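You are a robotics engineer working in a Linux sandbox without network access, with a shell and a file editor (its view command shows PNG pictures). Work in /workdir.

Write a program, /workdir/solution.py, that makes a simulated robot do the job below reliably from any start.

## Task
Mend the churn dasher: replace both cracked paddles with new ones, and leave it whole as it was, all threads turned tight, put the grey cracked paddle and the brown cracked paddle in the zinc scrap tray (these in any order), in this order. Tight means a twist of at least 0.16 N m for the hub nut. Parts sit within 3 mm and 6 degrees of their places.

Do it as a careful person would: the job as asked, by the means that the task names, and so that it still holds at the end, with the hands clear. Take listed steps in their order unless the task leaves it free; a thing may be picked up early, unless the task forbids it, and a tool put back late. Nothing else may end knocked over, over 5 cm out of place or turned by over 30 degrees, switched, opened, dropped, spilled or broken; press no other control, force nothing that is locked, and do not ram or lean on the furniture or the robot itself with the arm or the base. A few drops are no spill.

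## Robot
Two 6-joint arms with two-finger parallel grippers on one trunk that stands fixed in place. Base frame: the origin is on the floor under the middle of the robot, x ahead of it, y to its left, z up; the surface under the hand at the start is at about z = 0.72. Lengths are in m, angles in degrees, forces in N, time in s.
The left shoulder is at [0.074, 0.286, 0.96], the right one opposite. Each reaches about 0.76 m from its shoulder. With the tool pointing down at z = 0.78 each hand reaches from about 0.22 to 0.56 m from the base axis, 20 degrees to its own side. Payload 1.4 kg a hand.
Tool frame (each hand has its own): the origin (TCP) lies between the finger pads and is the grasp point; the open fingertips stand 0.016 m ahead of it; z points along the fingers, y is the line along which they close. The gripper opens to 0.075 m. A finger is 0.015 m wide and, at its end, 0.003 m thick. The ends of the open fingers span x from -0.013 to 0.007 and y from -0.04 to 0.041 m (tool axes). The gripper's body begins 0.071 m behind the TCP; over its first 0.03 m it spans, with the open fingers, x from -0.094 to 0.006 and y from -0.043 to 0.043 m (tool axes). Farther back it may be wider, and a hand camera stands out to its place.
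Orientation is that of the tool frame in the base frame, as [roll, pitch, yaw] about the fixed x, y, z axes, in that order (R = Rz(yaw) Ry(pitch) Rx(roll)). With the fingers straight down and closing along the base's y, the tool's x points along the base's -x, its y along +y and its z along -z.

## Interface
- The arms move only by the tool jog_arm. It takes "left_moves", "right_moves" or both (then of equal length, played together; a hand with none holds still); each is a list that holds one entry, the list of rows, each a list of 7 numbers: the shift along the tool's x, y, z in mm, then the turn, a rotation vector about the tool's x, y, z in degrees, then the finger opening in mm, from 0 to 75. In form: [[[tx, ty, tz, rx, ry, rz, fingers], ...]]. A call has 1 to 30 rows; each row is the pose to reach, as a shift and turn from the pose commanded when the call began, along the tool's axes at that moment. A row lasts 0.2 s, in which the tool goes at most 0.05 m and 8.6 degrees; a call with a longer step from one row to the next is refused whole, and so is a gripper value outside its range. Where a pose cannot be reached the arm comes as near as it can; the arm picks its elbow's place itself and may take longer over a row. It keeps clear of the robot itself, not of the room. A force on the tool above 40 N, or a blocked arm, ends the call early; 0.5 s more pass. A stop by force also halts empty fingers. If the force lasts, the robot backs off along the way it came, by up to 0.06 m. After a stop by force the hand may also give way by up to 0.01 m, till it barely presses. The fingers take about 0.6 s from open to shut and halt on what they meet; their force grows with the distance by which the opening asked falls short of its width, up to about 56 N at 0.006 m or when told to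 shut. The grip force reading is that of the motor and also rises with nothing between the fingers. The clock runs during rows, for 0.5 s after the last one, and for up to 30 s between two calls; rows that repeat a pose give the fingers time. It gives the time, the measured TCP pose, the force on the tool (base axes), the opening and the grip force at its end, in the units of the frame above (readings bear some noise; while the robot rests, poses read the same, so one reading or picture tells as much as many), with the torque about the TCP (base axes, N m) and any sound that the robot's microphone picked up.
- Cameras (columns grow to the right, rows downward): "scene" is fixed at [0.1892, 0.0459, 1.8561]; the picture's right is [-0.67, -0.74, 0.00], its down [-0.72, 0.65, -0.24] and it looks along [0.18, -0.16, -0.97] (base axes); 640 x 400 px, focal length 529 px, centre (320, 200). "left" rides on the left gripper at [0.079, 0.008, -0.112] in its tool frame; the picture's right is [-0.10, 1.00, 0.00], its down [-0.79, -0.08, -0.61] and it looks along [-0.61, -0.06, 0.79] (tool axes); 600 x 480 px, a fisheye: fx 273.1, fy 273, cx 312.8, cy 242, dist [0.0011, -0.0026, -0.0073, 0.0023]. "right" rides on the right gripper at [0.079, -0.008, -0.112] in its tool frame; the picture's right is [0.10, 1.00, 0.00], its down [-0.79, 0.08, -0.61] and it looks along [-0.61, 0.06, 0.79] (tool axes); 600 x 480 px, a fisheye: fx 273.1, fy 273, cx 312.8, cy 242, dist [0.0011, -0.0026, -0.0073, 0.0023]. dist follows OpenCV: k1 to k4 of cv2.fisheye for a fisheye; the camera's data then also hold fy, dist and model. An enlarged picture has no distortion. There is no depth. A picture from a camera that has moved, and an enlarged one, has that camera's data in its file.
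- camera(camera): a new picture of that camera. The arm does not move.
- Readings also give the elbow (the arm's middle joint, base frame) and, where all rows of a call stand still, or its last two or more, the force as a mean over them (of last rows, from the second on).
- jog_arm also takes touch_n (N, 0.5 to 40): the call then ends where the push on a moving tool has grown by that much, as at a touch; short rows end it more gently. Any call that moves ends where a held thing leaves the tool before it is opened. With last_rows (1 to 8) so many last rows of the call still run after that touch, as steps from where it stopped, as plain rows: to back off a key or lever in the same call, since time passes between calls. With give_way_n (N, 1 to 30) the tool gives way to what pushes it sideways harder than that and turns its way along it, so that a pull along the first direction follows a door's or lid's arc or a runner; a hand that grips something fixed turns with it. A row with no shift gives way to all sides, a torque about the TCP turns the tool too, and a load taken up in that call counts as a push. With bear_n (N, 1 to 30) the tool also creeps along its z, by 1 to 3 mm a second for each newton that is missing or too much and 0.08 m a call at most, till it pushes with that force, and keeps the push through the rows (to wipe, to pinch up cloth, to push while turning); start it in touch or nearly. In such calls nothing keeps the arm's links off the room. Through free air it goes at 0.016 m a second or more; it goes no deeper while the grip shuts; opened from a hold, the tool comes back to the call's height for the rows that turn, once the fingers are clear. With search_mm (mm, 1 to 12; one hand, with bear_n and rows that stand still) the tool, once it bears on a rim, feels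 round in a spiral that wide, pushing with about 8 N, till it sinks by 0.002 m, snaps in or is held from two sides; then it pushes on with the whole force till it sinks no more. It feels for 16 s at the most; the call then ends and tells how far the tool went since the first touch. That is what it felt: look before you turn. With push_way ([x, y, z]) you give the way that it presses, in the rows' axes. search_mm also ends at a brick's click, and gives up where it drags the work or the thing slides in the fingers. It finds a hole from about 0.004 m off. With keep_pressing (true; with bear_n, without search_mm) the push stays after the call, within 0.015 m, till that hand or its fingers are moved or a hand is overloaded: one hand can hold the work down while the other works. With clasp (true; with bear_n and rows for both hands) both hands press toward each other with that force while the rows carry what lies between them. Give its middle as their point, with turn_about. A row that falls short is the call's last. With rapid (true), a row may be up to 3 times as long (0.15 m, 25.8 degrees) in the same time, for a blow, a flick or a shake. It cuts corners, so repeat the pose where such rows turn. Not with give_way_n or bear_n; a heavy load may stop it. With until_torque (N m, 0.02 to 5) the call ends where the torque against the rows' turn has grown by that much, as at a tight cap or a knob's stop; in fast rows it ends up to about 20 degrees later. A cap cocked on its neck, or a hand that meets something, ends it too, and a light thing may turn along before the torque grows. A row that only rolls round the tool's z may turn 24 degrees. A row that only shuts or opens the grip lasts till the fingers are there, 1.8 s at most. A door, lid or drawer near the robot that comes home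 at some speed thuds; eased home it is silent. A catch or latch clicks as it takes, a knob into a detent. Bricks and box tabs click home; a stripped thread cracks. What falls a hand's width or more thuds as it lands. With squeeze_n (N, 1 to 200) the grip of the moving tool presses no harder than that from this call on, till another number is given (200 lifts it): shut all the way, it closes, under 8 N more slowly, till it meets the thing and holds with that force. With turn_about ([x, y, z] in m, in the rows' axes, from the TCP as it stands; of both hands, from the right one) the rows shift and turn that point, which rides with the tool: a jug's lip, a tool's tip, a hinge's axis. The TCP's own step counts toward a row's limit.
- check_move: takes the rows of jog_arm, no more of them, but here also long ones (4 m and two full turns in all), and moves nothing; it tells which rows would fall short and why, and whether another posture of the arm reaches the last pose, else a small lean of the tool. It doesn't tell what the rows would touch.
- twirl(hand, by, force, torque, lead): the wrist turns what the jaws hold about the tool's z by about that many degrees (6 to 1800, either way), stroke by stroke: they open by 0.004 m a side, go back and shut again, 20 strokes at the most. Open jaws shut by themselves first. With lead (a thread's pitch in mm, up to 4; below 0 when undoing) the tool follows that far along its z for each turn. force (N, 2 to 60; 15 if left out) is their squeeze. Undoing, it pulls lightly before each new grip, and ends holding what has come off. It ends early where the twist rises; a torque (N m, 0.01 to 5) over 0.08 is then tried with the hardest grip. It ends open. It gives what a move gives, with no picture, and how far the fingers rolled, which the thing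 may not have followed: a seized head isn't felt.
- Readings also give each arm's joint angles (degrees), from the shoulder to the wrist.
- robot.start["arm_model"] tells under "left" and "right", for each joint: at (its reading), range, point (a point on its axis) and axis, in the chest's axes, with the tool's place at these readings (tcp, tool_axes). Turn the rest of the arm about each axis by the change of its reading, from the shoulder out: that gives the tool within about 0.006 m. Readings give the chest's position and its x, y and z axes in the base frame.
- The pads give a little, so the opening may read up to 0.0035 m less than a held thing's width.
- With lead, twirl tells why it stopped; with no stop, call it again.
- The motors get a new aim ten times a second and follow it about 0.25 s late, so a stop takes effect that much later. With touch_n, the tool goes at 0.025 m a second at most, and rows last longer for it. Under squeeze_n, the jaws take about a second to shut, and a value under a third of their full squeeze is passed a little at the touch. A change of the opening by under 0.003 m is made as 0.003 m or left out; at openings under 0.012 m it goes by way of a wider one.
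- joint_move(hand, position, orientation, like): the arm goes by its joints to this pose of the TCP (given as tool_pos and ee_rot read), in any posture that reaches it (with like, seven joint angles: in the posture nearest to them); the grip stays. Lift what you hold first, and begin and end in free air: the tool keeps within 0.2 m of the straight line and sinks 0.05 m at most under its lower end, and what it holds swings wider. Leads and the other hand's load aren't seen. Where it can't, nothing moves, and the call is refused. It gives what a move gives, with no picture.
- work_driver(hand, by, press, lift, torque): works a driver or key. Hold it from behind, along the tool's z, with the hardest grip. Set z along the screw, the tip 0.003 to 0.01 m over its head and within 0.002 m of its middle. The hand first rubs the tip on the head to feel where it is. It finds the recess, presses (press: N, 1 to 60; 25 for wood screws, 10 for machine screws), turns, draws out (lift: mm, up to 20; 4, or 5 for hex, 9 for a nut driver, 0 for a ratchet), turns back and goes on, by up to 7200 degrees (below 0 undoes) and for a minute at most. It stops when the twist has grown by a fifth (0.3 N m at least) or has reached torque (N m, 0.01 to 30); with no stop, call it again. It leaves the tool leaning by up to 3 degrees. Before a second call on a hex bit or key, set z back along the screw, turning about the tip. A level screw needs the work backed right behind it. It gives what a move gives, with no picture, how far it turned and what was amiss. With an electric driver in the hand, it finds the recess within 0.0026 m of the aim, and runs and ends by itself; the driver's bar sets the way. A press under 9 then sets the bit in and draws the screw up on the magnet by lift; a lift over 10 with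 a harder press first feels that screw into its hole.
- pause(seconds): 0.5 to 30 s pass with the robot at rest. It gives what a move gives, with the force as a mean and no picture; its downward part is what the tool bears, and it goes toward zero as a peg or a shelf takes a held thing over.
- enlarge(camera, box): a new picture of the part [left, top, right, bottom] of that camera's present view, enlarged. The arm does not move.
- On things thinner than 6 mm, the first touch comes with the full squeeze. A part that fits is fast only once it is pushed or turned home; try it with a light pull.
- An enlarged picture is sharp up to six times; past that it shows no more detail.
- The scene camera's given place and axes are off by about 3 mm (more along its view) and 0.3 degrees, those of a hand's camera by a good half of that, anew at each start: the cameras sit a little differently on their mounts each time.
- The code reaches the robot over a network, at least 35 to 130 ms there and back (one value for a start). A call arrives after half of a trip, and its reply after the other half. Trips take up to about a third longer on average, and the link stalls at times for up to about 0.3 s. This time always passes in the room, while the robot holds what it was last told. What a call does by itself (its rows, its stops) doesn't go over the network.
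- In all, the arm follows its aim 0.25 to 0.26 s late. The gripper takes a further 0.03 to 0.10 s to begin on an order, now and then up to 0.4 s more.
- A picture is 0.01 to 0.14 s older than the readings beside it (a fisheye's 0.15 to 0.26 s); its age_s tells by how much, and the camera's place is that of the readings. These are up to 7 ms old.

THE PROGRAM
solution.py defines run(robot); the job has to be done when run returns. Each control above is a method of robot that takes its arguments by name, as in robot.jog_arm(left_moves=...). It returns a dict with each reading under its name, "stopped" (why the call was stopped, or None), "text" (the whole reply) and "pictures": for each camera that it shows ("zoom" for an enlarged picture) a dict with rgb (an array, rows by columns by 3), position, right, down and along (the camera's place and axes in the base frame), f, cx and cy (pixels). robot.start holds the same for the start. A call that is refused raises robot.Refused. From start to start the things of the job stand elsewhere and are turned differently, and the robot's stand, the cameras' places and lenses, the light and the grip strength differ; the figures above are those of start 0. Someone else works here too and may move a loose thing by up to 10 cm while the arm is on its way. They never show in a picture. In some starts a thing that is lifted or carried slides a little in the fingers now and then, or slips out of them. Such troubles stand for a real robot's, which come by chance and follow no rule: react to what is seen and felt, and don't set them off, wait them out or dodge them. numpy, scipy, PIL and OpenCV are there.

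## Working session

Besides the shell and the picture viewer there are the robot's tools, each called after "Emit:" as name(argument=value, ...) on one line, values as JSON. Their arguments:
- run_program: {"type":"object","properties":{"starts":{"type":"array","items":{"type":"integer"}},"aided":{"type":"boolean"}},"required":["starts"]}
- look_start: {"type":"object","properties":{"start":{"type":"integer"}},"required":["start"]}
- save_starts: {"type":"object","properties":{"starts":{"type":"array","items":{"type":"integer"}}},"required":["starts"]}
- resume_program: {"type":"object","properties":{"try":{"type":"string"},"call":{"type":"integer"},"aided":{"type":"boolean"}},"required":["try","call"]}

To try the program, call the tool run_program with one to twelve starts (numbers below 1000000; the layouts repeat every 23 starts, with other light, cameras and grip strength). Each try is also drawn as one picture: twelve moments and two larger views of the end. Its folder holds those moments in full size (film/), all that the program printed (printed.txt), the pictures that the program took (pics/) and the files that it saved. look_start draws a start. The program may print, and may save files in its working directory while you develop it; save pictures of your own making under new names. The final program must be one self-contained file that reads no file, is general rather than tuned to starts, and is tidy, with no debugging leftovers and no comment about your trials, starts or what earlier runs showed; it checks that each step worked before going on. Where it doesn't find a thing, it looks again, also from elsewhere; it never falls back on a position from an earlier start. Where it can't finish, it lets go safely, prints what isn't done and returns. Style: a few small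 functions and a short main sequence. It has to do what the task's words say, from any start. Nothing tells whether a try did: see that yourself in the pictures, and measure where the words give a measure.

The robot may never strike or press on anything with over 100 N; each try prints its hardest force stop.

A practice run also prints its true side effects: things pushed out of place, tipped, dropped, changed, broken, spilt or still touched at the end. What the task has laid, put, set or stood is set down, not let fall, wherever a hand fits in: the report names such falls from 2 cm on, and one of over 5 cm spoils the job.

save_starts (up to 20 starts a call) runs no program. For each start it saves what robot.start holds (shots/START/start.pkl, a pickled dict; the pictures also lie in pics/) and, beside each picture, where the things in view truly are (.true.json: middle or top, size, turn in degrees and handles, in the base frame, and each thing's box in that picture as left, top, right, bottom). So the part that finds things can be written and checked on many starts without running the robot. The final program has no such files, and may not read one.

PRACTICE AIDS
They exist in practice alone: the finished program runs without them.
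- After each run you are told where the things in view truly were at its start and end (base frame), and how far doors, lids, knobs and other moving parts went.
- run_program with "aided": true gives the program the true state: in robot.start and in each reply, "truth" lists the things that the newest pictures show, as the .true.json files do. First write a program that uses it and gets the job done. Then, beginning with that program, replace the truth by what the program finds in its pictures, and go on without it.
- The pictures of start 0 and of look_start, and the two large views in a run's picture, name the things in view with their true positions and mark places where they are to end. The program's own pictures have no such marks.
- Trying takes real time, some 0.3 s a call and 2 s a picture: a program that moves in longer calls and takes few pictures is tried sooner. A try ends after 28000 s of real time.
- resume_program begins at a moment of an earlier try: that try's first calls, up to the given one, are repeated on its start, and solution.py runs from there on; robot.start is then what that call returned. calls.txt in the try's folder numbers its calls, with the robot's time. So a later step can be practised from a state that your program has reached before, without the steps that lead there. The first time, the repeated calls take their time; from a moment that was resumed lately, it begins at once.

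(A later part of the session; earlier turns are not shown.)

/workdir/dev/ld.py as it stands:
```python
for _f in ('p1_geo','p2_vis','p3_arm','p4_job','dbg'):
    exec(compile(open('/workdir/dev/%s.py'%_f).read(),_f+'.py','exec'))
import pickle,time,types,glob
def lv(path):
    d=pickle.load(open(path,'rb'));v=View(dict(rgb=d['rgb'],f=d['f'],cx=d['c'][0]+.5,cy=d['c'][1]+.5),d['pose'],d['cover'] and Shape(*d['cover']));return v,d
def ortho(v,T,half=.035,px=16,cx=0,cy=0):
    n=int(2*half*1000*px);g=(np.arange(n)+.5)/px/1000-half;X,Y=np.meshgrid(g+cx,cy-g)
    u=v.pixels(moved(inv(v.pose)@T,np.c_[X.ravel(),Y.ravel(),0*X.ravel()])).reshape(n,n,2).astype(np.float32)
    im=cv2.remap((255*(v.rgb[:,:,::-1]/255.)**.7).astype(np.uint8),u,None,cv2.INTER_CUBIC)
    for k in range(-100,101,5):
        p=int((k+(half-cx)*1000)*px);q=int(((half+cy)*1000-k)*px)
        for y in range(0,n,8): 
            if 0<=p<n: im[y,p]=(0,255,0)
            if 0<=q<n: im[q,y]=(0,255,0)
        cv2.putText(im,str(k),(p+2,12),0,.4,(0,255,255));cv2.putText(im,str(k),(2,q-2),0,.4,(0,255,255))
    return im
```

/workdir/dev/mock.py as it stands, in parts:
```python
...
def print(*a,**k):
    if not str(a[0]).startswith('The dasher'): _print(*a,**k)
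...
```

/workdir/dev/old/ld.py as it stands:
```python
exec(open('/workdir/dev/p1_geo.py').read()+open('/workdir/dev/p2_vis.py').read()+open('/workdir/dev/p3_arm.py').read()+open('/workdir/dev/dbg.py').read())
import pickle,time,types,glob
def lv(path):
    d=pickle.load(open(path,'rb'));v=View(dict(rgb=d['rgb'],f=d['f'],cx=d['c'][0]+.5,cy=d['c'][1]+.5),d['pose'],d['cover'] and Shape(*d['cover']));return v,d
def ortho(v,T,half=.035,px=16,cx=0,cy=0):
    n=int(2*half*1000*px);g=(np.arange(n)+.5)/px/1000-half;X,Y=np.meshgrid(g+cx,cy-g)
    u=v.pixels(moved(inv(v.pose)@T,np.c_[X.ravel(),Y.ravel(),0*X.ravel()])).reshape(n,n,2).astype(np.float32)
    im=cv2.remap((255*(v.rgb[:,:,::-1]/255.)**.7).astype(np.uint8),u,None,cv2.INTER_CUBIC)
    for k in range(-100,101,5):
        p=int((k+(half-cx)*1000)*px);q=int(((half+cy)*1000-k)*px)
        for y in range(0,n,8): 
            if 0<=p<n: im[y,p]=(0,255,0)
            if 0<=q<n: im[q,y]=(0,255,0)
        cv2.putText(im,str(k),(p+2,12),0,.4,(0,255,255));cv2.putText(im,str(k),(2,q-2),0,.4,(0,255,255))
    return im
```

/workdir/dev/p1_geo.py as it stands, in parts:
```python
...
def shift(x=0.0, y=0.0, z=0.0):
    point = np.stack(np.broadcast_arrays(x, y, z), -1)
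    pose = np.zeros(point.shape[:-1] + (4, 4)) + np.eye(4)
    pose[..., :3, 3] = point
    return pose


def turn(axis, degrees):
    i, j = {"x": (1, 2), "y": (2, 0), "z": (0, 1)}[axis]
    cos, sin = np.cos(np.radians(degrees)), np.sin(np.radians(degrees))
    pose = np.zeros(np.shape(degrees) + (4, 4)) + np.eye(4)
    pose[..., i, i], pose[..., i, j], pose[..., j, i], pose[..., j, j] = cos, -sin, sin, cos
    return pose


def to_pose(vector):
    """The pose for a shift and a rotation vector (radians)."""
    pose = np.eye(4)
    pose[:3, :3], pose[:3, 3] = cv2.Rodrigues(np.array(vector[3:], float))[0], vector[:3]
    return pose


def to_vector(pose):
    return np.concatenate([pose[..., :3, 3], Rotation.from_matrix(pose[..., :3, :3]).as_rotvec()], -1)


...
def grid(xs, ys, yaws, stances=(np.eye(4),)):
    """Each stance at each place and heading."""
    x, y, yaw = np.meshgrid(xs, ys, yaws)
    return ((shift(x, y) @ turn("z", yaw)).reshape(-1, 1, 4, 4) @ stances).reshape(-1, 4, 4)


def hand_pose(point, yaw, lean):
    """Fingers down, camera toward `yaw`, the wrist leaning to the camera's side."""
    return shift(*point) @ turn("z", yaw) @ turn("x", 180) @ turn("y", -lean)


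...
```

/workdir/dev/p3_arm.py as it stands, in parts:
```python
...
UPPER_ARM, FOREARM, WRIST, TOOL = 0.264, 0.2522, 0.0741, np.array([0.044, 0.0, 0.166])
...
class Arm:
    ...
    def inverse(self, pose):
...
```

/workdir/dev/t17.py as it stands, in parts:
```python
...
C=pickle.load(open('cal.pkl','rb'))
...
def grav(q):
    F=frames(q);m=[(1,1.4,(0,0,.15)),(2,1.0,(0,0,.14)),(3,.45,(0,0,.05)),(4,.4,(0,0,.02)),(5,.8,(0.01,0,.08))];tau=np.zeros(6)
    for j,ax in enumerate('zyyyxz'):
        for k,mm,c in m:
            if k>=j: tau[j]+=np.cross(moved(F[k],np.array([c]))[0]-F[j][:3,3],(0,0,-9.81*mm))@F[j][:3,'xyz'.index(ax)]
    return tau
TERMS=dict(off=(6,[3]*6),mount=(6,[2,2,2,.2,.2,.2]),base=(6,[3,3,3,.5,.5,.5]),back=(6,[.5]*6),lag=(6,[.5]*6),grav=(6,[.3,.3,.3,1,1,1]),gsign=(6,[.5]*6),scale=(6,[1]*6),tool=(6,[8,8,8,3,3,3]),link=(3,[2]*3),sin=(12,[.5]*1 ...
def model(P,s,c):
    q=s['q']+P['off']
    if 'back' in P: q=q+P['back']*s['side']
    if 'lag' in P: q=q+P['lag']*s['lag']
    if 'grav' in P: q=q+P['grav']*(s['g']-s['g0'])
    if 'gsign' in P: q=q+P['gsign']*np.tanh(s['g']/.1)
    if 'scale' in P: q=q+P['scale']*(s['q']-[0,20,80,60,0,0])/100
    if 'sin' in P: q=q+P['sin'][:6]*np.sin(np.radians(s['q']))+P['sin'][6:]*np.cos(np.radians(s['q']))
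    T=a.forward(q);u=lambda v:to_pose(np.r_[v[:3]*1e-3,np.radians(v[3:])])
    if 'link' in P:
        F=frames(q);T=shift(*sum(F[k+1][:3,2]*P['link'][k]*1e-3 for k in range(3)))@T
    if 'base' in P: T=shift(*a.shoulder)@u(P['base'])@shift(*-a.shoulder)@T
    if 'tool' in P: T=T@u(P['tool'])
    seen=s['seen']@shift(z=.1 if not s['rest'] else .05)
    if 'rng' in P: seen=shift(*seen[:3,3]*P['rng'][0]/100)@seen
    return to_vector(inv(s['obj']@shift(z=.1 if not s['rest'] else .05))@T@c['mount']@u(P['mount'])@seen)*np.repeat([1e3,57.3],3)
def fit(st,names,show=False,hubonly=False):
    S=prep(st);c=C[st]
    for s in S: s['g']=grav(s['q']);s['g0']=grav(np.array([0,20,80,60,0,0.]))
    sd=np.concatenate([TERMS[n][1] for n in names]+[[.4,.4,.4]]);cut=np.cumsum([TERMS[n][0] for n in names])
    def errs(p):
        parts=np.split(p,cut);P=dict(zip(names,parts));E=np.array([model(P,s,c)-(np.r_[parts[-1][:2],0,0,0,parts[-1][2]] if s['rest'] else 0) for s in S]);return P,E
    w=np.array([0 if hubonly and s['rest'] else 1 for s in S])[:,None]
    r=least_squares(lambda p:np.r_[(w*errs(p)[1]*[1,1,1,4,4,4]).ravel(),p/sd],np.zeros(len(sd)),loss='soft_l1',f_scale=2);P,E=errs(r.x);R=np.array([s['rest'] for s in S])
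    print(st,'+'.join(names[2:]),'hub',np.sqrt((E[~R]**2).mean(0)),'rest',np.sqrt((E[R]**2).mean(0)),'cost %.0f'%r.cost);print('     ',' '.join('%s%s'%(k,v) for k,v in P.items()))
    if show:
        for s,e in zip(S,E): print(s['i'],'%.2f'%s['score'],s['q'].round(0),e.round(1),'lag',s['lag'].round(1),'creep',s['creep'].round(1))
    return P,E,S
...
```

```bash
cd /workdir/dev; sed -i 's/base=(6,\[3,3,3,.5,.5,.5\])/base=(6,[20,20,20,.5,.5,.5]),sh=(3,[20,20,20])/' t17.py; sed -i "s/^    if 'tool' in P/    if 'sh' in P: T=shift(*P['sh']*1e-3)@T\n    if 'tool' in P/" t17.py; sed -i 's/sd=np.concatenate(\[TERMS\[n\]\[1\] for n in names\]+\[\[.4,.4,.4\]\])/sd=np.concatenate([TERMS[n][1] for n in names]+[[1,1,1]])/' t17.py; export OMP_NUM_THREADS=1 OPENBLAS_NUM_THREADS=1; (python3 t17.py sh+back sh+lag sh+back+lag base+back > o1.txt &) ; python3 t17.py sh+back+grav+show sh+back+gsign sh+back+grav+rng+link > o2.txt; sleep 5; cat o1.txt o2.txt
```

```text
3 sh+back hub [1.12 1.17 1.3  0.21 0.49 0.38] rest [0.65 0.79 2.61 0.4  0.69 0.72] cost 161
      off[-0.42  1.02  0.25  1.96 -0.32 -1.56] mount[ 2.53  1.24  1.57  0.08  0.07 -0.01] sh[10.23  2.28  3.4 ] back[-0.2  -0.02 -0.05 -0.07 -0.11 -0.13]
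11 sh+back hub [0.49 0.89 0.73 0.38 0.26 0.17] rest [0.71 0.62 1.72 0.52 0.35 0.12] cost 97
      off[-0.89  1.08 -1.   -3.65 -2.31 -3.67] mount[ 1.58 -2.13 -0.61  0.19  0.02 -0.04] sh[-19.16   1.85   4.98] back[-0.16  0.04  0.03  0.02 -0.1   0.02]
6 sh+back hub [1.23 1.16 1.41 0.32 0.48 0.15] rest [0.68 1.13 2.   0.82 0.47 0.19] cost 161
      off[-0.9   1.57 -0.94 -0.78 -1.44 -6.27] mount[-1.2   1.31 -0.58 -0.04 -0.02 -0.01] sh[-6.31  5.97  6.24] back[-0.18 -0.13  0.07 -0.03 -0.04 -0.07]
19 sh+back hub [0.87 0.81 0.81 0.37 0.3  0.11] rest [0.79 1.32 1.05 0.31 0.42 0.86] cost 101
      off[-0.01  0.7   0.36  0.31  0.26  3.02] mount[ 3.35  0.03 -4.79  0.11  0.04 -0.03] sh[ 3.51 -1.71  3.36] back[-0.18 -0.06 -0.03 -0.12 -0.03 -0.06]

3 sh+lag hub [1.16 1.09 1.29 0.23 0.48 0.37] rest [0.8  0.78 2.36 0.43 0.73 0.72] cost 160
      off[-0.43  1.03  0.2   2.   -0.33 -1.57] mount[ 2.56  1.25  1.22  0.08  0.09 -0.  ] sh[10.24  2.41  2.92] lag[-0.64  0.   -0.02 -0.07 -0.07 -0.23]
11 sh+lag hub [0.52 0.86 0.72 0.37 0.27 0.18] rest [0.61 1.02 1.67 0.53 0.36 0.13] cost 100
      off[-0.9   1.06 -0.96 -3.66 -2.3  -3.67] mount[ 1.71 -2.32 -0.69  0.19  0.03 -0.03] sh[-19.05   1.87   5.12] lag[-0.73  0.03 -0.01  0.03 -0.2  -0.05]
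6 sh+lag hub [1.3  1.18 1.46 0.31 0.51 0.14] rest [0.54 1.06 2.17 0.84 0.48 0.19] cost 170
      off[-0.92  1.3  -0.41 -1.07 -1.46 -6.29] mount[-0.88  1.84 -1.28 -0.07  0.02  0.01] sh[-4.77  6.06  6.46] lag[-0.68 -0.18 -0.07 -0.09 -0.14 -0.11]
19 sh+lag hub [0.93 0.9  0.75 0.34 0.31 0.13] rest [0.64 0.97 1.1  0.27 0.43 0.86] cost 99
      off[0.01 0.6  0.49 0.23 0.27 3.03] mount[ 3.28  0.08 -5.08  0.15  0.03 -0.03] sh[ 3.82 -1.73  3.26] lag[-0.64 -0.08 -0.09 -0.28 -0.1  -0.07]

3 sh+back+lag hub [1.06 1.12 1.34 0.24 0.47 0.38] rest [0.75 0.66 2.5  0.41 0.67 0.69] cost 156
      off[-0.42  1.05  0.26  1.92 -0.31 -1.56] mount[ 2.51  1.35  1.16  0.09  0.07 -0.01] sh[10.18  2.35  3.15] back[-0.05 -0.05 -0.09 -0.11 -0.18 -0.09] lag[-0.45  0.04  0.08  0.1   0.17 -0.08]
11 sh+back+lag hub [0.47 0.83 0.72 0.38 0.26 0.16] rest [0.64 0.62 1.75 0.5  0.37 0.14] cost 94
      off[-0.88  1.02 -0.94 -3.65 -2.29 -3.65] mount[ 1.64 -2.   -0.69  0.19  0.03 -0.04] sh[-18.96   1.87   4.7 ] back[-0.12  0.03  0.05 -0.01 -0.09  0.09] lag[-0.25  0.01 -0.04  0.08 -0.03 -0.17]
6 sh+back+lag hub [1.22 1.1  1.34 0.32 0.47 0.17] rest [0.58 1.06 2.22 0.81 0.46 0.19] cost 158
      off[-0.92  1.46 -0.9  -0.74 -1.46 -6.3 ] mount[-1.2   1.45 -0.66 -0.05 -0.01 -0.01] sh[-5.99  6.07  5.85] back[-0.16 -0.06  0.11  0.01 -0.07 -0.11] lag[-0.08 -0.1  -0.12 -0.15  0.07  0.21]
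19 sh+back+lag hub [0.87 0.83 0.72 0.35 0.3  0.11] rest [0.69 1.09 1.1  0.27 0.43 0.86] cost 96
      off[-0.01  0.61  0.43  0.29  0.25  3.  ] mount[ 3.35  0.11 -4.94  0.14  0.04 -0.03] sh[ 3.75 -1.66  3.08] back[-0.11  0.01  0.   -0.04  0.   -0.1 ] lag[-0.27 -0.08 -0.09 -0.21 -0.07  0.1 ]

3 base+back hub [0.74 0.65 0.34 0.31 0.27 0.38] rest [0.42 0.63 0.52 0.15 0.29 0.72] cost 75
      off[-0.06  0.83  0.2   2.68 -0.65 -1.13] mount[ 2.48  2.34  1.07  0.11  0.06 -0.02] base[11.85 -0.18 -4.08 -0.41 -0.97 -0.  ] back[-0.22 -0.05 -0.06 -0.06 -0.18 -0.11]
11 base+back hub [0.44 0.58 0.48 0.42 0.31 0.17] rest [0.69 0.53 0.6  0.15 0.27 0.13] cost 67
      off[-0.7   1.23 -0.93 -3.44 -2.31 -3.44] mount[ 1.45 -0.98 -1.15  0.28  0.02 -0.04] base[-18.35   0.72   0.71  -0.06  -0.68  -0.02] back[-0.15 -0.01  0.01  0.   -0.12  0.02]
6 base+back hub [0.57 0.41 0.47 0.38 0.43 0.13] rest [0.58 0.72 0.33 0.2  0.29 0.19] cost 65
      off[-0.42  1.51 -0.55 -0.36 -1.48 -5.69] mount[-1.26  3.36 -1.82  0.08  0.    0.01] base[-3.67  2.92 -1.69 -0.33 -1.22 -0.01] back[-0.16 -0.05 -0.01 -0.06 -0.05 -0.07]
19 base+back hub [0.57 0.68 0.6  0.39 0.29 0.12] rest [0.59 1.38 0.41 0.2  0.36 0.84] cost 84
      off[0.13 0.4  0.31 0.73 0.05 3.21] mount[ 3.15  0.42 -4.89  0.14  0.03 -0.03] base[ 4.55 -2.49 -0.15 -0.28 -0.33  0.  ] back[-0.19 -0.05 -0.   -0.1  -0.06 -0.05]

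3 sh+back+grav hub [0.65 0.74 0.89 0.18 0.28 0.37] rest [0.62 0.53 0.95 0.1  0.8  0.72] cost 97
      off[-0.27 -0.29  0.49  2.84 -0.28 -1.39] mount[ 2.97  2.04  1.47  0.07  0.06 -0.03] sh[12.82  1.67 -3.87] back[-0.22 -0.06  0.02 -0.06 -0.14 -0.09] grav[-0.    0.1   0.24  0.25 -0.13 -0.2 ]
11 sh+back+grav hub [0.55 0.58 0.53 0.34 0.31 0.17] rest [0.58 0.51 0.75 0.41 0.55 0.12] cost 81
      off[-0.88  0.13 -0.69 -3.23 -2.34 -3.68] mount[ 1.58 -1.81 -0.56  0.18 -0.04 -0.09] sh[-17.05   1.96   0.64] back[-0.15 -0.03  0.01  0.03 -0.08  0.04] grav[-0.    0.06 -0.03  0.39  0.2  -0.48]
17 0.61 [-11.  25.  69.  61. -26. -48.] [ 0.2 -0.8  0.3  0.3 -0.2 -0.2] lag [-0.2 -0.7  0.2 -0.4  0.2  0.3] creep [0. 0. 0. 0. 0. 0.]
20 0.66 [ -2.  39.  45.  77.  -2. -49.] [ 0.4 -1.   0.   0.1  0.1  0. ] lag [ 0.2  0.8 -0.7  0.2  0.4 -0.3] creep [ 0.  -0.1  0.1 -0.1 -0.1  0. ]
23 0.65 [  9.  34.  54.  74.  11. -74.] [ 0.1 -0.7  0.1 -0.1  0.2  0. ] lag [ 0.1 -1.2  0.7 -0.4  0.3 -0.7] creep [ 0.   0.1 -0.1  0.1 -0.   0. ]
29 0.53 [-23.  51.  37.  81. -45. -82.] [ 0.5 -0.5 -0.7  0.2 -0.  -0.2] lag [ 0.1  0.5  0.1 -0.5  0.1 -0. ] creep [ 0.   0.2 -0.3  0.2 -0.  -0. ]
32 0.57 [-15.   3. 113.  26. -38. -59.] [-0.1  0.   0.2  0.2 -0.1  0.1] lag [ 0.2 -1.1  0.8 -0.1  0.4  0.5] creep [ 0.   0.1 -0.1  0.2  0.  -0.1]
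35 0.59 [ 11.   7. 139. -19.  -6.  -6.] [-0.5  0.8 -0.5 -0.3 -0.6  0.3] lag [ 0.1  0.4  0.4 -0.5  0.4  0.4] creep [ 0.1  0.  -0.   0.1  0.1  0. ]
41 0.53 [ 15.   3. 132.  -9.   2.   4.] [-0.5  0.8  0.4 -0.6 -0.8 -0.3] lag [ 0.3  0.3 -0.   0.3  0.5  0.5] creep [-0.  -0.  -0.1  0.2 -0.1 -0.1]
44 0.52 [ 10.  11. 123.  22.  24.  61.] [-0.6  0.3  0.3 -0.7 -0.8 -0.2] lag [-0.2  0.5 -0.7  0.5  0.4  0.5] creep [-0.1 -0.  -0.  -0.   0.1 -0. ]
47 0.58 [ 13.  10. 114.  38.  28.  64.] [ 0.3 -0.1 -0.3 -0.6 -0.1 -0.3] lag [ 0.3 -0.7 -0.7  0.5  0.7  0.7] creep [ 0.   0.  -0.1  0.2  0.1  0.1]
53 0.51 [32. 29. 98. 41. 44. 94.] [ 1.   0.6 -1.3  0.1  0.3 -0. ] lag [-0.1 -0.8  0.7 -0.2  0.7  0.5] creep [ 0. -0. -0.  0.  0.  0.]
56 0.59 [ 9. 27. 70. 65. 10. 70.] [ 0.1  0.   0.1 -0.6 -0.1  0.2] lag [-0.2  0.5 -0.2  0.2 -0.6 -0.7] creep [-0. -0. -0.  0. -0. -0.]
59 0.63 [-7. 25. 68. 80. -6. 76.] [-0.2  0.5 -0.4  0.  -0.1  0.1] lag [-0.2 -0.9 -0.6  0.5 -0.7  0.4] creep [-0.   0.  -0.1  0.1 -0.  -0. ]
65 0.62 [-12.  33.  65.  74. -22.  84.] [-0.2 -0.7 -0.4  0.   0.1  0.1] lag [-0.1 -0.5  0.  -0.3  0.   0.6] creep [-0.1  0.  -0.1  0.1 -0.  -0.1]
68 0.57 [ -4.  38.  56.  68. -23.  96.] [ 0.5 -0.1 -0.7  0.   0.2  0. ] lag [ 0.   0.5 -0.4 -0.1 -0.7  0.2] creep [ 0.2  0.1 -0.  -0.2 -0.  -0.1]
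71 0.62 [-18.  29.  70.  66. -29.  99.] [-0.9 -0.6 -0.4 -0.   0.1  0.1] lag [-0.3 -1.2  0.9 -0.  -0.8  0.3] creep [ 0.   0.1 -0.1  0.2 -0.  -0.1]
77 0.55 [  5.  43.  49.  80. -13. 102.] [ 0.9  1.1 -1.   0.   0.1  0.1] lag [ 0.3 -0.8 -0.9  0.1 -0.1  0.5] creep [-0. -0.  0. -0. -0. -0.]
80 0.54 [17. 25. 70. 78. 33. 75.] [ 0.5 -0.5 -0.7 -0.6 -0.4  0.3] lag [ 0.2 -1.   0.6  0.4  0.6 -0.6] creep [ 0.  0.  0.  0.  0. -0.]
83 0.56 [21. 21. 83. 57. 33. 55.] [ 0.2 -0.2 -0.2 -0.6 -0.1 -0.1] lag [ 0.2 -1.1  0.4  0.  -0.3 -0.3] creep [-0.  -0.   0.1 -0.1 -0.   0. ]
89 0.60 [ -4.  24.  66.  67. -12.  41.] [-0.8 -0.6  0.6 -0.1 -0.2 -0. ] lag [-0.1  0.8 -0.2  0.1 -0.1  0.4] creep [-0.1  0.1  0.  -0.  -0.   0.1]
92 0.60 [-13.  21.  76.  61. -18.  24.] [-0.8 -0.4  0.  -0.   0.1  0.3] lag [-0.1 -0.8  0.5 -0.3 -0.6 -0.7] creep [-0.   0.1 -0.1  0.1 -0.  -0. ]
95 0.57 [  3.  12.  88.  47. -12.  19.] [-0.5  0.2  0.3 -0.2 -0.   0. ] lag [ 0.3 -0.5  0.2 -0.3  0.7 -0.4] creep [ 0.1 -0.2  0.4 -0.2  0.   0. ]
101 0.51 [ 40.  57.  47.  32. -13. -13.] [-0.3 -0.4  0.1  0.4  0.5 -0.1] lag [-0.1 -0.  -0.5  0.2 -0.4 -0.4] creep [-0.  -0.  -0.   0.1 -0.  -0. ]
104 0.51 [ 43.  58.  43.  36. -13. -22.] [ 0.2  0.1 -0.2  0.3  0.5 -0. ] lag [ 0.2  0.9 -0.6  0.3  0.5 -0.5] creep [ 0.   0.2 -0.4  0.4 -0.  -0.1]
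107 0.50 [42. 66. 27. 56.  3. -9.] [ 1.5 -0.3 -0.4  0.3  0.6 -0.1] lag [-0.1  1.  -1.6  1.   0.6  0.5] creep [ 0.   0.1 -0.   0.1  0.  -0. ]
113 0.62 [59. 64. 37. 45. 20.  3.] [ 0.1  0.9  0.5  0.2  0.6 -0. ] lag [ 0.1  1.  -0.9  0.6  0.4 -0.4] creep [ 0.  0. -0. -0.  0.  0.]
116 0.66 [63. 61. 43. 39. 18.  0.] [ 0.4 -0.3  1.7  0.3  0.5 -0.1] lag [ 0.1 -1.6  1.  -0.4 -0.4 -0.4] creep [ 0.  0.  0. -0.  0.  0.]
119 0.65 [58. 65. 35. 39. 33. 17.] [ 0.3  0.   0.5  0.5  0.7 -0.1] lag [-0.2  0.3  0.1 -0.5  0.7  0.6] creep [-0. -0. -0.  0. -0. -0.]
125 0.61 [63. 66. 37. 42. 24. 36.] [-0.4  0.2  0.7  0.5  0.5  0.2] lag [ 0.1  0.1 -0.4  0.4  0.3  0.6] creep [-0.   0.  -0.   0.1 -0.1 -0.1]
128 0.59 [57. 67. 39. 36. 17. 42.] [-0.5  1.   0.5  0.6  0.6  0.1] lag [-0.1  0.6 -0.4 -0.2 -0.5  0.7] creep [-0.1 -0.   0.  -0.  -0.  -0.1]
131 0.52 [ 47.  59.  34.  50. -24.   0.] [0.3 0.5 1.  0.5 0.2 0.2] lag [-0.2 -0.6 -1.4  1.  -0.4 -0.5] creep [-0.  0. -0. -0. -0. -0.]
6 sh+back+grav hub [0.47 0.63 1.02 0.33 0.44 0.16] rest [0.71 0.86 0.8  0.53 0.73 0.22] cost 109
      off[-0.7  -0.11 -0.34  0.03 -1.34 -6.07] mount[-0.83  3.05 -1.68 -0.03 -0.08 -0.06] sh[-1.64  4.93 -2.64] back[-0.17 -0.09 -0.   -0.03 -0.05 -0.01] grav[-0.    0.1  -0.1   0.6  -0.32 -0.42]
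19 sh+back+grav hub [0.59 0.7  0.52 0.25 0.21 0.11] rest [0.57 1.24 0.71 0.19 0.58 0.87] cost 76
      off[-0.02  0.26  0.65  0.4   0.23  3.  ] mount[ 3.28 -1.01 -2.96  0.13  0.03 -0.03] sh[ 3.6  -1.68  4.07] back[-0.18 -0.03  0.   -0.03 -0.03 -0.02] grav[ 0.    0.02  0.24  0.21  0.5  -0.37]

3 sh+back+gsign hub [0.7  1.12 1.43 0.19 0.44 0.37] rest [0.62 0.81 2.47 0.34 0.7  0.72] cost 146
      off[-0.41  1.1   0.26  1.61 -0.29 -1.55] mount[2.56 0.49 2.58 0.08 0.1  0.01] sh[9.45 2.17 5.36] back[-0.21 -0.03 -0.04 -0.06 -0.13 -0.11] gsign[-0.    0.03  0.01  0.3   0.01 -0.11]
11 sh+back+gsign hub [0.48 0.88 0.75 0.37 0.27 0.16] rest [0.68 0.61 1.77 0.52 0.35 0.09] cost 95
      off[-0.87  1.03 -0.95 -3.65 -2.31 -3.68] mount[ 1.58 -2.06 -0.58  0.19  0.02 -0.04] sh[-19.12   1.75   4.89] back[-0.16  0.05  0.03  0.02 -0.1   0.01] gsign[-0.    0.03 -0.03 -0.01  0.01 -0.48]
6 sh+back+gsign hub [0.87 1.15 1.45 0.38 0.46 0.15] rest [0.83 1.06 1.83 0.75 0.45 0.2 ] cost 150
      off[-0.9   1.58 -1.1  -0.82 -1.37 -6.29] mount[-1.19  1.92 -0.99 -0.07  0.    0.01] sh[-6.57  6.24  4.97] back[-0.18 -0.13  0.05 -0.   -0.05 -0.08] gsign[-0.    0.04 -0.03  0.22 -0.14 -0.37]
19 sh+back+gsign hub [0.65 0.68 0.84 0.27 0.28 0.1 ] rest [0.77 1.21 1.1  0.24 0.51 0.86] cost 87
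      off[-0.01  0.7   0.74 -0.31  0.24  3.02] mount[ 3.46 -1.   -3.56  0.14  0.06 -0.01] sh[ 3.34 -1.95  6.91] back[-0.18 -0.06 -0.02 -0.02 -0.01 -0.06] gsign[-0.    0.02  0.02  0.29  0.13 -0.2 ]

3 sh+back+grav+rng+link hub [0.58 0.71 0.91 0.18 0.27 0.37] rest [0.67 0.55 1.   0.1  0.81 0.73] cost 95
      off[-0.27 -0.1   0.41  2.75 -0.27 -1.4 ] mount[ 2.88  2.14  0.82  0.08  0.07 -0.02] sh[12.8   1.7  -2.18] back[-0.22 -0.05  0.04 -0.05 -0.13 -0.09] grav[-0.    0.1   0.27  0.25 -0.09 -0.2 ] rng[0.28] link[-0.58 -0.59  0.47]
11 sh+back+grav+rng+link hub [0.58 0.5  0.68 0.33 0.26 0.17] rest [0.54 0.42 0.77 0.47 0.45 0.12] cost 75
      off[-0.92  0.8  -1.47 -3.1  -2.37 -3.72] mount[ 1.32 -1.76 -0.81  0.19 -0.03 -0.08] sh[-16.12   2.46  -0.95] back[-0.14 -0.03  0.02  0.04 -0.07  0.04] grav[-0.    0.04 -0.1   0.37  0.32 -0.5 ] rng[0.08] link[-0.74 -2.09 -3.07]
6 sh+back+grav+rng+link hub [0.45 0.64 0.94 0.33 0.45 0.16] rest [0.72 0.86 0.87 0.54 0.71 0.22] cost 107
      off[-0.74  0.02 -0.33 -0.12 -1.34 -6.11] mount[-0.9   2.97 -1.33 -0.02 -0.07 -0.06] sh[-2.04  5.3  -2.09] back[-0.18 -0.09 -0.01 -0.03 -0.05 -0.01] grav[ 0.    0.1  -0.07  0.52 -0.3  -0.43] rng[-0.08] link[-1.29  0.85 -1.8 ]
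19 sh+back+grav+rng+link hub [0.54 0.71 0.57 0.25 0.22 0.11] rest [0.61 1.23 0.77 0.2  0.55 0.88] cost 74
      off[-0.04  0.45  0.42  0.43  0.24  2.98] mount[ 3.18 -0.91 -2.74  0.15  0.04 -0.02] sh[ 4.27 -1.25  2.76] back[-0.17 -0.03  0.   -0.02 -0.02 -0.03] grav[-0.    0.01  0.23  0.16  0.61 -0.4 ] rng[-0.09] link[-0.56 -1.16 -1.69]
```

```bash
cd /workdir/dev; cat > t18.py <<'E'
from t17 import *
import t17
TERMS['ax']=(15,[.5]*15);TERMS['toolr']=(2,[1,1])
_m=t17.model
def fwd(P,q,axes=None):
    T=shift(*a.shoulder)@to_pose(np.r_[P['base'][:3]*1e-3,np.radians(P['base'][3:])]);ax=np.radians(P.get('ax',np.zeros(15))).reshape(5,3)
    for k,(pre,x,v) in enumerate(zip([shift(),shift(.02),shift(z=UPPER_ARM),shift(z=FOREARM),shift(z=WRIST),shift()],'zyyyxz',q)):
        T=T@pre
        if k: T=T@to_pose(np.r_[0,0,0,ax[k-1]*(np.arange(3)!='xyz'.index(x))])
        T=T@turn(x,v)
    if 'toolr' in P: T=T@to_pose(np.r_[0,0,0,np.radians(P['toolr']),0])
    return T@shift(*TOOL)
def model(P,s,c):
    q=s['q']+P['off']+P['back']*s['side']
    if 'grav' in P: q=q+P['grav']*(s['g']-s['g0'])
    if 'gsign' in P: q=q+P['gsign']*np.tanh(s['g']/.1)
    if 'scale' in P: q=q+P['scale']*(s['q']-[0,20,80,60,0,0])/100
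    u=lambda v:to_pose(np.r_[v[:3]*1e-3,np.radians(v[3:])]);h=shift(z=.1 if not s['rest'] else .05)
    return to_vector(inv(s['obj']@h)@fwd(P,q)@c['mount']@u(P['mount'])@s['seen']@h)*np.repeat([1e3,57.3],3)
t17.model=model
for extra in sys.argv[1:]:
    for st in C:
        P,E,S=fit(st,['off','mount','base','back']+[e for e in extra.split('+') if e in TERMS])
        if 'tip' in extra:
            for p in ((.23,-.5,1.0),(.24,-.25,.85),(.35,-.2,.78),(.45,-.25,.85),(.45,-.1,.78),(.55,-.3,.78),(.4,.1,.8),(.4,-.45,.78)):
                T=hand_pose(p,180,0);q=a.inverse(T);print('        ',p,((fwd(P,q+P['off'])-T)[:3,3]*1e3).round(1))
    print()
E
export OMP_NUM_THREADS=1 OPENBLAS_NUM_THREADS=1; (python3 t18.py tip+grav toolr gsign scale > o1.txt &) ; python3 t18.py ax grav+toolr > o2.txt; sleep 15; cat o1.txt o2.txt
```

```text
3 base+back+ax hub [0.73 0.63 0.37 0.26 0.26 0.37] rest [0.61 0.63 0.59 0.16 0.27 0.72] cost 72
      off[ 0.19  0.61  0.22  3.2  -0.58 -1.07] mount[ 2.49  2.34  1.04  0.11  0.05 -0.02] base[12.58 -0.1  -3.94 -0.5  -0.78  0.01] back[-0.23 -0.04 -0.05 -0.05 -0.18 -0.11] ax[ 0.28  0.   -0.    0.05 -0.   -0.27  0.15 -0.   -0.04 -0.   -0.48 -0.2  -0.02 -0.05  0.  ]
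11 base+back+ax hub [0.35 0.59 0.54 0.34 0.3  0.17] rest [0.56 0.58 0.81 0.13 0.21 0.14] cost 58
      off[-0.42  1.16 -1.08 -2.32 -2.4  -3.42] mount[ 1.43 -0.81 -1.16  0.27  0.02 -0.04] base[-17.71   0.14   2.16  -0.13  -0.39  -0.01] back[-0.16 -0.01  0.02 -0.01 -0.11 -0.01] ax[-0.2  -0.   -0.01  0.22  0.   -0.43 -0.06 -0.    0.21 -0.   -1.14 -0.16 -0.06 -0.03  0.  ]
6 base+back+ax hub [0.6  0.4  0.47 0.36 0.42 0.13] rest [0.61 0.74 0.31 0.18 0.29 0.18] cost 63
      off[-0.17  1.39 -0.52 -0.13 -1.53 -5.72] mount[-1.28  3.35 -1.88  0.07  0.    0.01] base[-3.26  2.66 -1.49 -0.36 -1.1  -0.01] back[-0.15 -0.05 -0.01 -0.06 -0.05 -0.09] ax[ 0.12 -0.   -0.01  0.04 -0.   -0.23  0.1   0.   -0.1  -0.   -0.23  0.02 -0.04 -0.01  0.  ]
19 base+back+ax hub [0.58 0.7  0.58 0.31 0.28 0.12] rest [0.77 1.37 0.66 0.14 0.27 0.84] cost 76
      off[ 0.51  0.1   0.34  1.51 -0.02  3.32] mount[ 3.11  0.55 -4.93  0.12  0.04 -0.02] base[ 5.76 -2.88  0.21 -0.39 -0.04  0.01] back[-0.19 -0.03 -0.   -0.1  -0.05 -0.05] ax[ 0.12  0.    0.03  0.14 -0.   -0.41  0.18 -0.   -0.07  0.   -0.8  -0.24 -0.    0.01 -0.  ]

3 base+back+grav+toolr hub [0.68 0.6  0.36 0.2  0.23 0.35] rest [0.48 0.6  0.39 0.15 0.29 0.74] cost 63
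      off[-0.06  1.06  0.22  2.7  -0.55 -1.14] mount[ 2.4   0.77  2.99  0.05  0.02 -0.05] base[11.15 -0.38 -1.85 -0.18 -1.17 -0.  ] back[-0.22 -0.04 -0.03 -0.05 -0.11 -0.09] grav[-0.    0.01  0.12  0.29  0.86 -0.38] toolr[-0.09  0.08]
11 base+back+grav+toolr hub [0.44 0.49 0.49 0.3  0.32 0.16] rest [0.64 0.49 0.64 0.15 0.3  0.14] cost 57
      off[-0.62  1.26 -0.58 -3.56 -2.34 -3.36] mount[ 1.58 -2.43  0.78  0.04  0.02 -0.04] base[-18.19  -0.24   2.31   0.01  -0.96  -0.02] back[-0.16  0.01  0.01 -0.   -0.08  0.01] grav[ 0.   -0.    0.02  0.06  0.95 -0.29] toolr[0.03 0.22]
6 base+back+grav+toolr hub [0.54 0.31 0.41 0.26 0.43 0.11] rest [0.59 0.65 0.41 0.17 0.32 0.14] cost 53
      off[-0.36  1.53 -0.26 -0.42 -1.51 -5.64] mount[-1.06  1.64  0.12 -0.    0.    0.01] base[-3.58  2.03  0.24 -0.18 -1.51 -0.01] back[-0.15 -0.04 -0.01 -0.06 -0.03 -0.07] grav[-0.    0.01  0.02  0.25  0.99 -0.38] toolr[0.04 0.09]
19 base+back+grav+toolr hub [0.61 0.62 0.46 0.27 0.21 0.1 ] rest [0.55 1.29 0.5  0.19 0.41 0.87] cost 67
      off[0.11 0.86 0.45 0.44 0.1  3.18] mount[ 3.08 -1.58 -2.07 -0.03  0.01 -0.04] base[ 3.09 -2.9   4.28 -0.06 -0.57  0.  ] back[-0.18 -0.03  0.   -0.04 -0.02 -0.02] grav[ 0.   -0.01  0.21  0.21  0.91 -0.3 ] toolr[-0.03  0.19]
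```

```bash
cd /workdir/dev; sleep 45; cat o1.txt
```

```text
3 base+back+grav hub [0.68 0.6  0.36 0.21 0.23 0.36] rest [0.48 0.6  0.39 0.15 0.29 0.74] cost 64
      off[-0.05  1.05  0.22  2.7  -0.55 -1.14] mount[2.52 0.8  2.82 0.12 0.09 0.01] base[11.18 -0.39 -1.87 -0.18 -1.17 -0.  ] back[-0.22 -0.04 -0.03 -0.05 -0.11 -0.1 ] grav[-0.    0.01  0.12  0.29  0.86 -0.38]
         (0.23, -0.5, 1.0) [ 2.9  7.7 -1.5]
         (0.24, -0.25, 0.85) [-1.2 -3.4  0.4]
         (0.35, -0.2, 0.78) [-0.9 -5.2  0.3]
         (0.45, -0.25, 0.85) [-1.1 -2.1  0.7]
         (0.45, -0.1, 0.78) [ 0.  -7.4 -0.6]
         (0.55, -0.3, 0.78) [-1.8 -0.7  0.9]
         (0.4, 0.1, 0.8) [-13.2 -29.2  -7.6]
         (0.4, -0.45, 0.78) [0.4 5.2 0.5]
11 base+back+grav hub [0.44 0.5  0.48 0.3  0.32 0.16] rest [0.63 0.48 0.63 0.14 0.29 0.14] cost 58
      off[-0.63  1.28 -0.6  -3.56 -2.35 -3.38] mount[ 1.57 -2.47  0.35  0.24  0.01 -0.05] base[-18.28  -0.21   2.53   0.02  -0.96  -0.02] back[-0.16  0.01  0.01 -0.   -0.07  0.01] grav[ 0.   -0.    0.02  0.08  0.98 -0.28]
         (0.23, -0.5, 1.0) [ -3.2 -12.4  -0.4]
         (0.24, -0.25, 0.85) [-1.2  5.2  1.9]
         (0.35, -0.2, 0.78) [-1.4  4.7  1. ]
         (0.45, -0.25, 0.85) [-0.9  1.2  0.8]
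         (0.45, -0.1, 0.78) [-2.7  4.9  0.6]
         (0.55, -0.3, 0.78) [-3.3 -1.6  0. ]
         (0.4, 0.1, 0.8) [-23.3  -9.5  -4.2]
         (0.4, -0.45, 0.78) [-0.6 -5.8 -0.5]
6 base+back+grav hub [0.54 0.31 0.41 0.26 0.43 0.11] rest [0.59 0.64 0.41 0.17 0.32 0.14] cost 53
      off[-0.37  1.54 -0.27 -0.42 -1.51 -5.65] mount[-1.09  1.64 -0.07  0.08 -0.02 -0.01] base[-3.6   2.04  0.29 -0.18 -1.51 -0.01] back[-0.15 -0.04 -0.01 -0.06 -0.03 -0.07] grav[ 0.    0.01  0.02  0.26  1.   -0.38]
         (0.23, -0.5, 1.0) [ 0.1 -2.7 -1.1]
         (0.24, -0.25, 0.85) [-0.6  0.5  1.1]
         (0.35, -0.2, 0.78) [-0.4 -1.   0.6]
         (0.45, -0.25, 0.85) [-0.4 -0.9  1.1]
         (0.45, -0.1, 0.78) [-0.5 -2.2 -0.2]
         (0.55, -0.3, 0.78) [-2.  -1.7  1. ]
         (0.4, 0.1, 0.8) [-17.4 -20.5  -7.2]
         (0.4, -0.45, 0.78) [ 0.7 -0.5  0.4]
19 base+back+grav hub [0.61 0.61 0.46 0.27 0.21 0.1 ] rest [0.55 1.29 0.49 0.18 0.4  0.87] cost 68
      off[0.11 0.87 0.44 0.45 0.09 3.18] mount[ 3.14 -1.54 -2.49  0.15  0.05 -0.01] base[ 3.06 -2.9   4.34 -0.06 -0.57  0.  ] back[-0.18 -0.03  0.   -0.04 -0.02 -0.02] grav[ 0.   -0.01  0.21  0.22  0.91 -0.3 ]
         (0.23, -0.5, 1.0) [0.7 1.8 1.3]
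         (0.24, -0.25, 0.85) [-2.1 -1.9  2.6]
         (0.35, -0.2, 0.78) [-2.6 -2.6  1.9]
         (0.45, -0.25, 0.85) [-1.8 -0.8  1.3]
         (0.45, -0.1, 0.78) [-1.8 -3.2  0.4]
         (0.55, -0.3, 0.78) [-2.7 -0.   0.7]
         (0.4, 0.1, 0.8) [-16.5 -21.9  -5.3]
         (0.4, -0.45, 0.78) [-1.9  2.5  1.6]

3 base+back+toolr hub [0.74 0.66 0.34 0.31 0.27 0.38] rest [0.41 0.63 0.52 0.15 0.29 0.72] cost 75
      off[-0.06  0.83  0.2   2.68 -0.64 -1.13] mount[ 2.41  2.32  1.29  0.02  0.02 -0.05] base[11.84 -0.18 -4.12 -0.41 -0.97 -0.  ] back[-0.22 -0.05 -0.06 -0.06 -0.18 -0.11] toolr[-0.05  0.1 ]
11 base+back+toolr hub [0.45 0.58 0.48 0.41 0.31 0.17] rest [0.69 0.53 0.6  0.16 0.28 0.14] cost 66
      off[-0.69  1.22 -0.92 -3.44 -2.31 -3.43] mount[ 1.44 -1.03 -0.47  0.01  0.02 -0.04] base[-18.35   0.69   0.59  -0.06  -0.68  -0.02] back[-0.15 -0.01  0.01  0.   -0.12  0.02] toolr[0.03 0.3 ]
6 base+back+toolr hub [0.57 0.41 0.47 0.38 0.42 0.13] rest [0.58 0.72 0.33 0.19 0.29 0.19] cost 65
      off[-0.42  1.5  -0.55 -0.36 -1.48 -5.68] mount[-1.26  3.33 -1.52 -0.04  0.    0.01] base[-3.67  2.91 -1.73 -0.33 -1.22 -0.01] back[-0.15 -0.05 -0.01 -0.06 -0.05 -0.07] toolr[0.02 0.14]
19 base+back+toolr hub [0.57 0.68 0.6  0.39 0.29 0.12] rest [0.58 1.38 0.42 0.2  0.36 0.85] cost 83
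      off[0.13 0.4  0.31 0.73 0.05 3.21] mount[ 3.11  0.36 -4.38 -0.06  0.01 -0.05] base[ 4.53 -2.49 -0.19 -0.28 -0.33  0.  ] back[-0.19 -0.05 -0.   -0.1  -0.06 -0.05] toolr[-0.01  0.22]

3 base+back+gsign hub [0.53 0.55 0.42 0.22 0.25 0.36] rest [0.29 0.67 0.49 0.15 0.24 0.71] cost 61
      off[-0.03  1.09  0.36  2.31 -0.62 -1.12] mount[2.41 0.95 2.58 0.14 0.09 0.  ] base[11.42 -0.54 -1.2  -0.27 -1.22 -0.  ] back[-0.22 -0.06 -0.06 -0.05 -0.14 -0.1 ] gsign[-0.    0.03  0.01  0.21  0.24 -0.32]
11 base+back+gsign hub [0.42 0.49 0.46 0.31 0.32 0.15] rest [0.64 0.65 0.61 0.18 0.29 0.15] cost 59
      off[-0.62  1.22 -0.63 -3.46 -2.32 -3.38] mount[ 1.59 -2.07 -0.    0.28  0.02 -0.04] base[-18.25  -0.17   2.06   0.    -0.9   -0.02] back[-0.16  0.01  0.01 -0.01 -0.1   0.01] gsign[ 0.    0.03 -0.02 -0.09  0.22 -0.26]
6 base+back+gsign hub [0.51 0.34 0.42 0.27 0.41 0.09] rest [0.64 0.83 0.42 0.19 0.28 0.14] cost 53
      off[-0.38  1.68 -0.31 -0.66 -1.48 -5.67] mount[-1.12  1.93 -0.32  0.11  0.02  0.02] base[-3.91  2.23  0.7  -0.23 -1.53 -0.01] back[-0.16 -0.04 -0.   -0.04 -0.05 -0.09] gsign[ 0.    0.04 -0.01  0.17  0.25 -0.28]
19 base+back+gsign hub [0.38 0.39 0.63 0.27 0.27 0.09] rest [0.59 1.32 0.57 0.15 0.39 0.87] cost 68
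      off[0.17 0.62 0.58 0.26 0.05 3.25] mount[ 3.21 -0.87 -3.44  0.17  0.06 -0.01] base[ 4.29 -3.08  3.04 -0.16 -0.54  0.  ] back[-0.19 -0.05  0.01 -0.02 -0.02 -0.04] gsign[ 0.    0.02  0.02  0.25  0.23 -0.16]

3 base+back+scale hub [0.61 0.6  0.3  0.22 0.25 0.34] rest [0.46 0.68 0.39 0.17 0.3  0.73] cost 65
      off[ 0.    1.04 -0.25  3.16 -0.6  -1.09] mount[ 2.39  1.25  2.25  0.07  0.08 -0.  ] base[10.98 -0.62 -4.52 -0.27 -1.16 -0.  ] back[-0.22 -0.03 -0.03 -0.04 -0.12 -0.1 ] scale[-0.22 -0.38 -0.48 -0.96 -0.86  0.04]
11 base+back+scale hub [0.36 0.5  0.56 0.28 0.27 0.14] rest [0.59 0.5  0.51 0.18 0.23 0.12] cost 50
      off[-0.54  2.06 -1.38 -3.47 -2.35 -3.35] mount[ 1.59 -2.43  0.4   0.19  0.   -0.05] base[-21.06  -0.76   3.79  -0.01  -0.99  -0.02] back[-0.15  0.    0.01  0.01 -0.07 -0.02] scale[-0.73 -0.55 -0.2  -0.42 -1.25  0.12]
6 base+back+scale hub [0.52 0.31 0.39 0.27 0.41 0.09] rest [0.48 0.67 0.48 0.17 0.35 0.13] cost 52
      off[-0.37  1.51 -0.36 -0.34 -1.5  -5.66] mount[-1.12  1.85 -0.25  0.02 -0.02 -0.01] base[-3.76  2.13 -0.34 -0.2  -1.45 -0.01] back[-0.15 -0.04 -0.02 -0.05 -0.03 -0.08] scale[-0.09 -0.18 -0.43 -0.89 -0.98  0.07]
19 base+back+scale hub [0.59 0.6  0.58 0.29 0.27 0.09] rest [0.58 1.32 0.52 0.17 0.42 0.86] cost 73
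      off[ 0.2   0.72 -0.28  1.25  0.06  3.23] mount[ 3.02 -0.85 -3.44  0.1   0.04 -0.01] base[ 3.2  -3.16 -0.25 -0.16 -0.52  0.01] back[-0.18 -0.05 -0.01 -0.07 -0.02 -0.03] scale[-0.3  -0.34 -0.28 -0.9  -0.81  0.05]
```

```bash
cd /workdir/dev; cat > t19.py <<'E'
from t17 import *
import matplotlib; matplotlib.use('Agg'); import matplotlib.pyplot as plt
fig,ax=plt.subplots(2,3,figsize=(19,12));ax=ax.ravel()
for st,col in zip(C,'rgbk'):
    for h in C[st]['hist']:
        q=h.get('q2',h['q1']);g=grav(q);lag=h['cmd'][-1]-q;mv=q-h['q0']
        last=h['cmd'][-1]-h['cmd'][max(0,len(h['cmd'])-3)]
        for j in range(6):
            if abs(mv[j])<.15: continue
            big=h['rapid']
            d=np.sign(last[j] if big else mv[j])
            ax[j].plot(g[j] if j else q[1],lag[j],('^' if d>0 else 'v'),color=col,mfc=col if not big else 'none',ms=6)
for j in range(6): ax[j].set_title('j%d'%(j+1));ax[j].grid()
plt.tight_layout();plt.savefig('../v/lag.png',dpi=90)
for st in (11,19):
  for h in C[st]['hist']:
    if not h['rapid']: print(st,h['q0'].round(0),'lag0',(h['cmd'][0]-h['q0']).round(2),'dcmd',(h['cmd'][-1]-h['cmd'][0]).round(2),'dq',(h['q1']-h['q0']).round(2),'lag',(h['cmd'][-1]-h['q1']).round(2))
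E
python3 t19.py | cut -c1-250 | tail -36
```

```text
Traceback (most recent call last):
  File "/workdir/dev/t19.py", line 2, in <module>
    import matplotlib; matplotlib.use('Agg'); import matplotlib.pyplot as plt
    ^^^^^^^^^^^^^^^^^
ModuleNotFoundError: No module named 'matplotlib'
```

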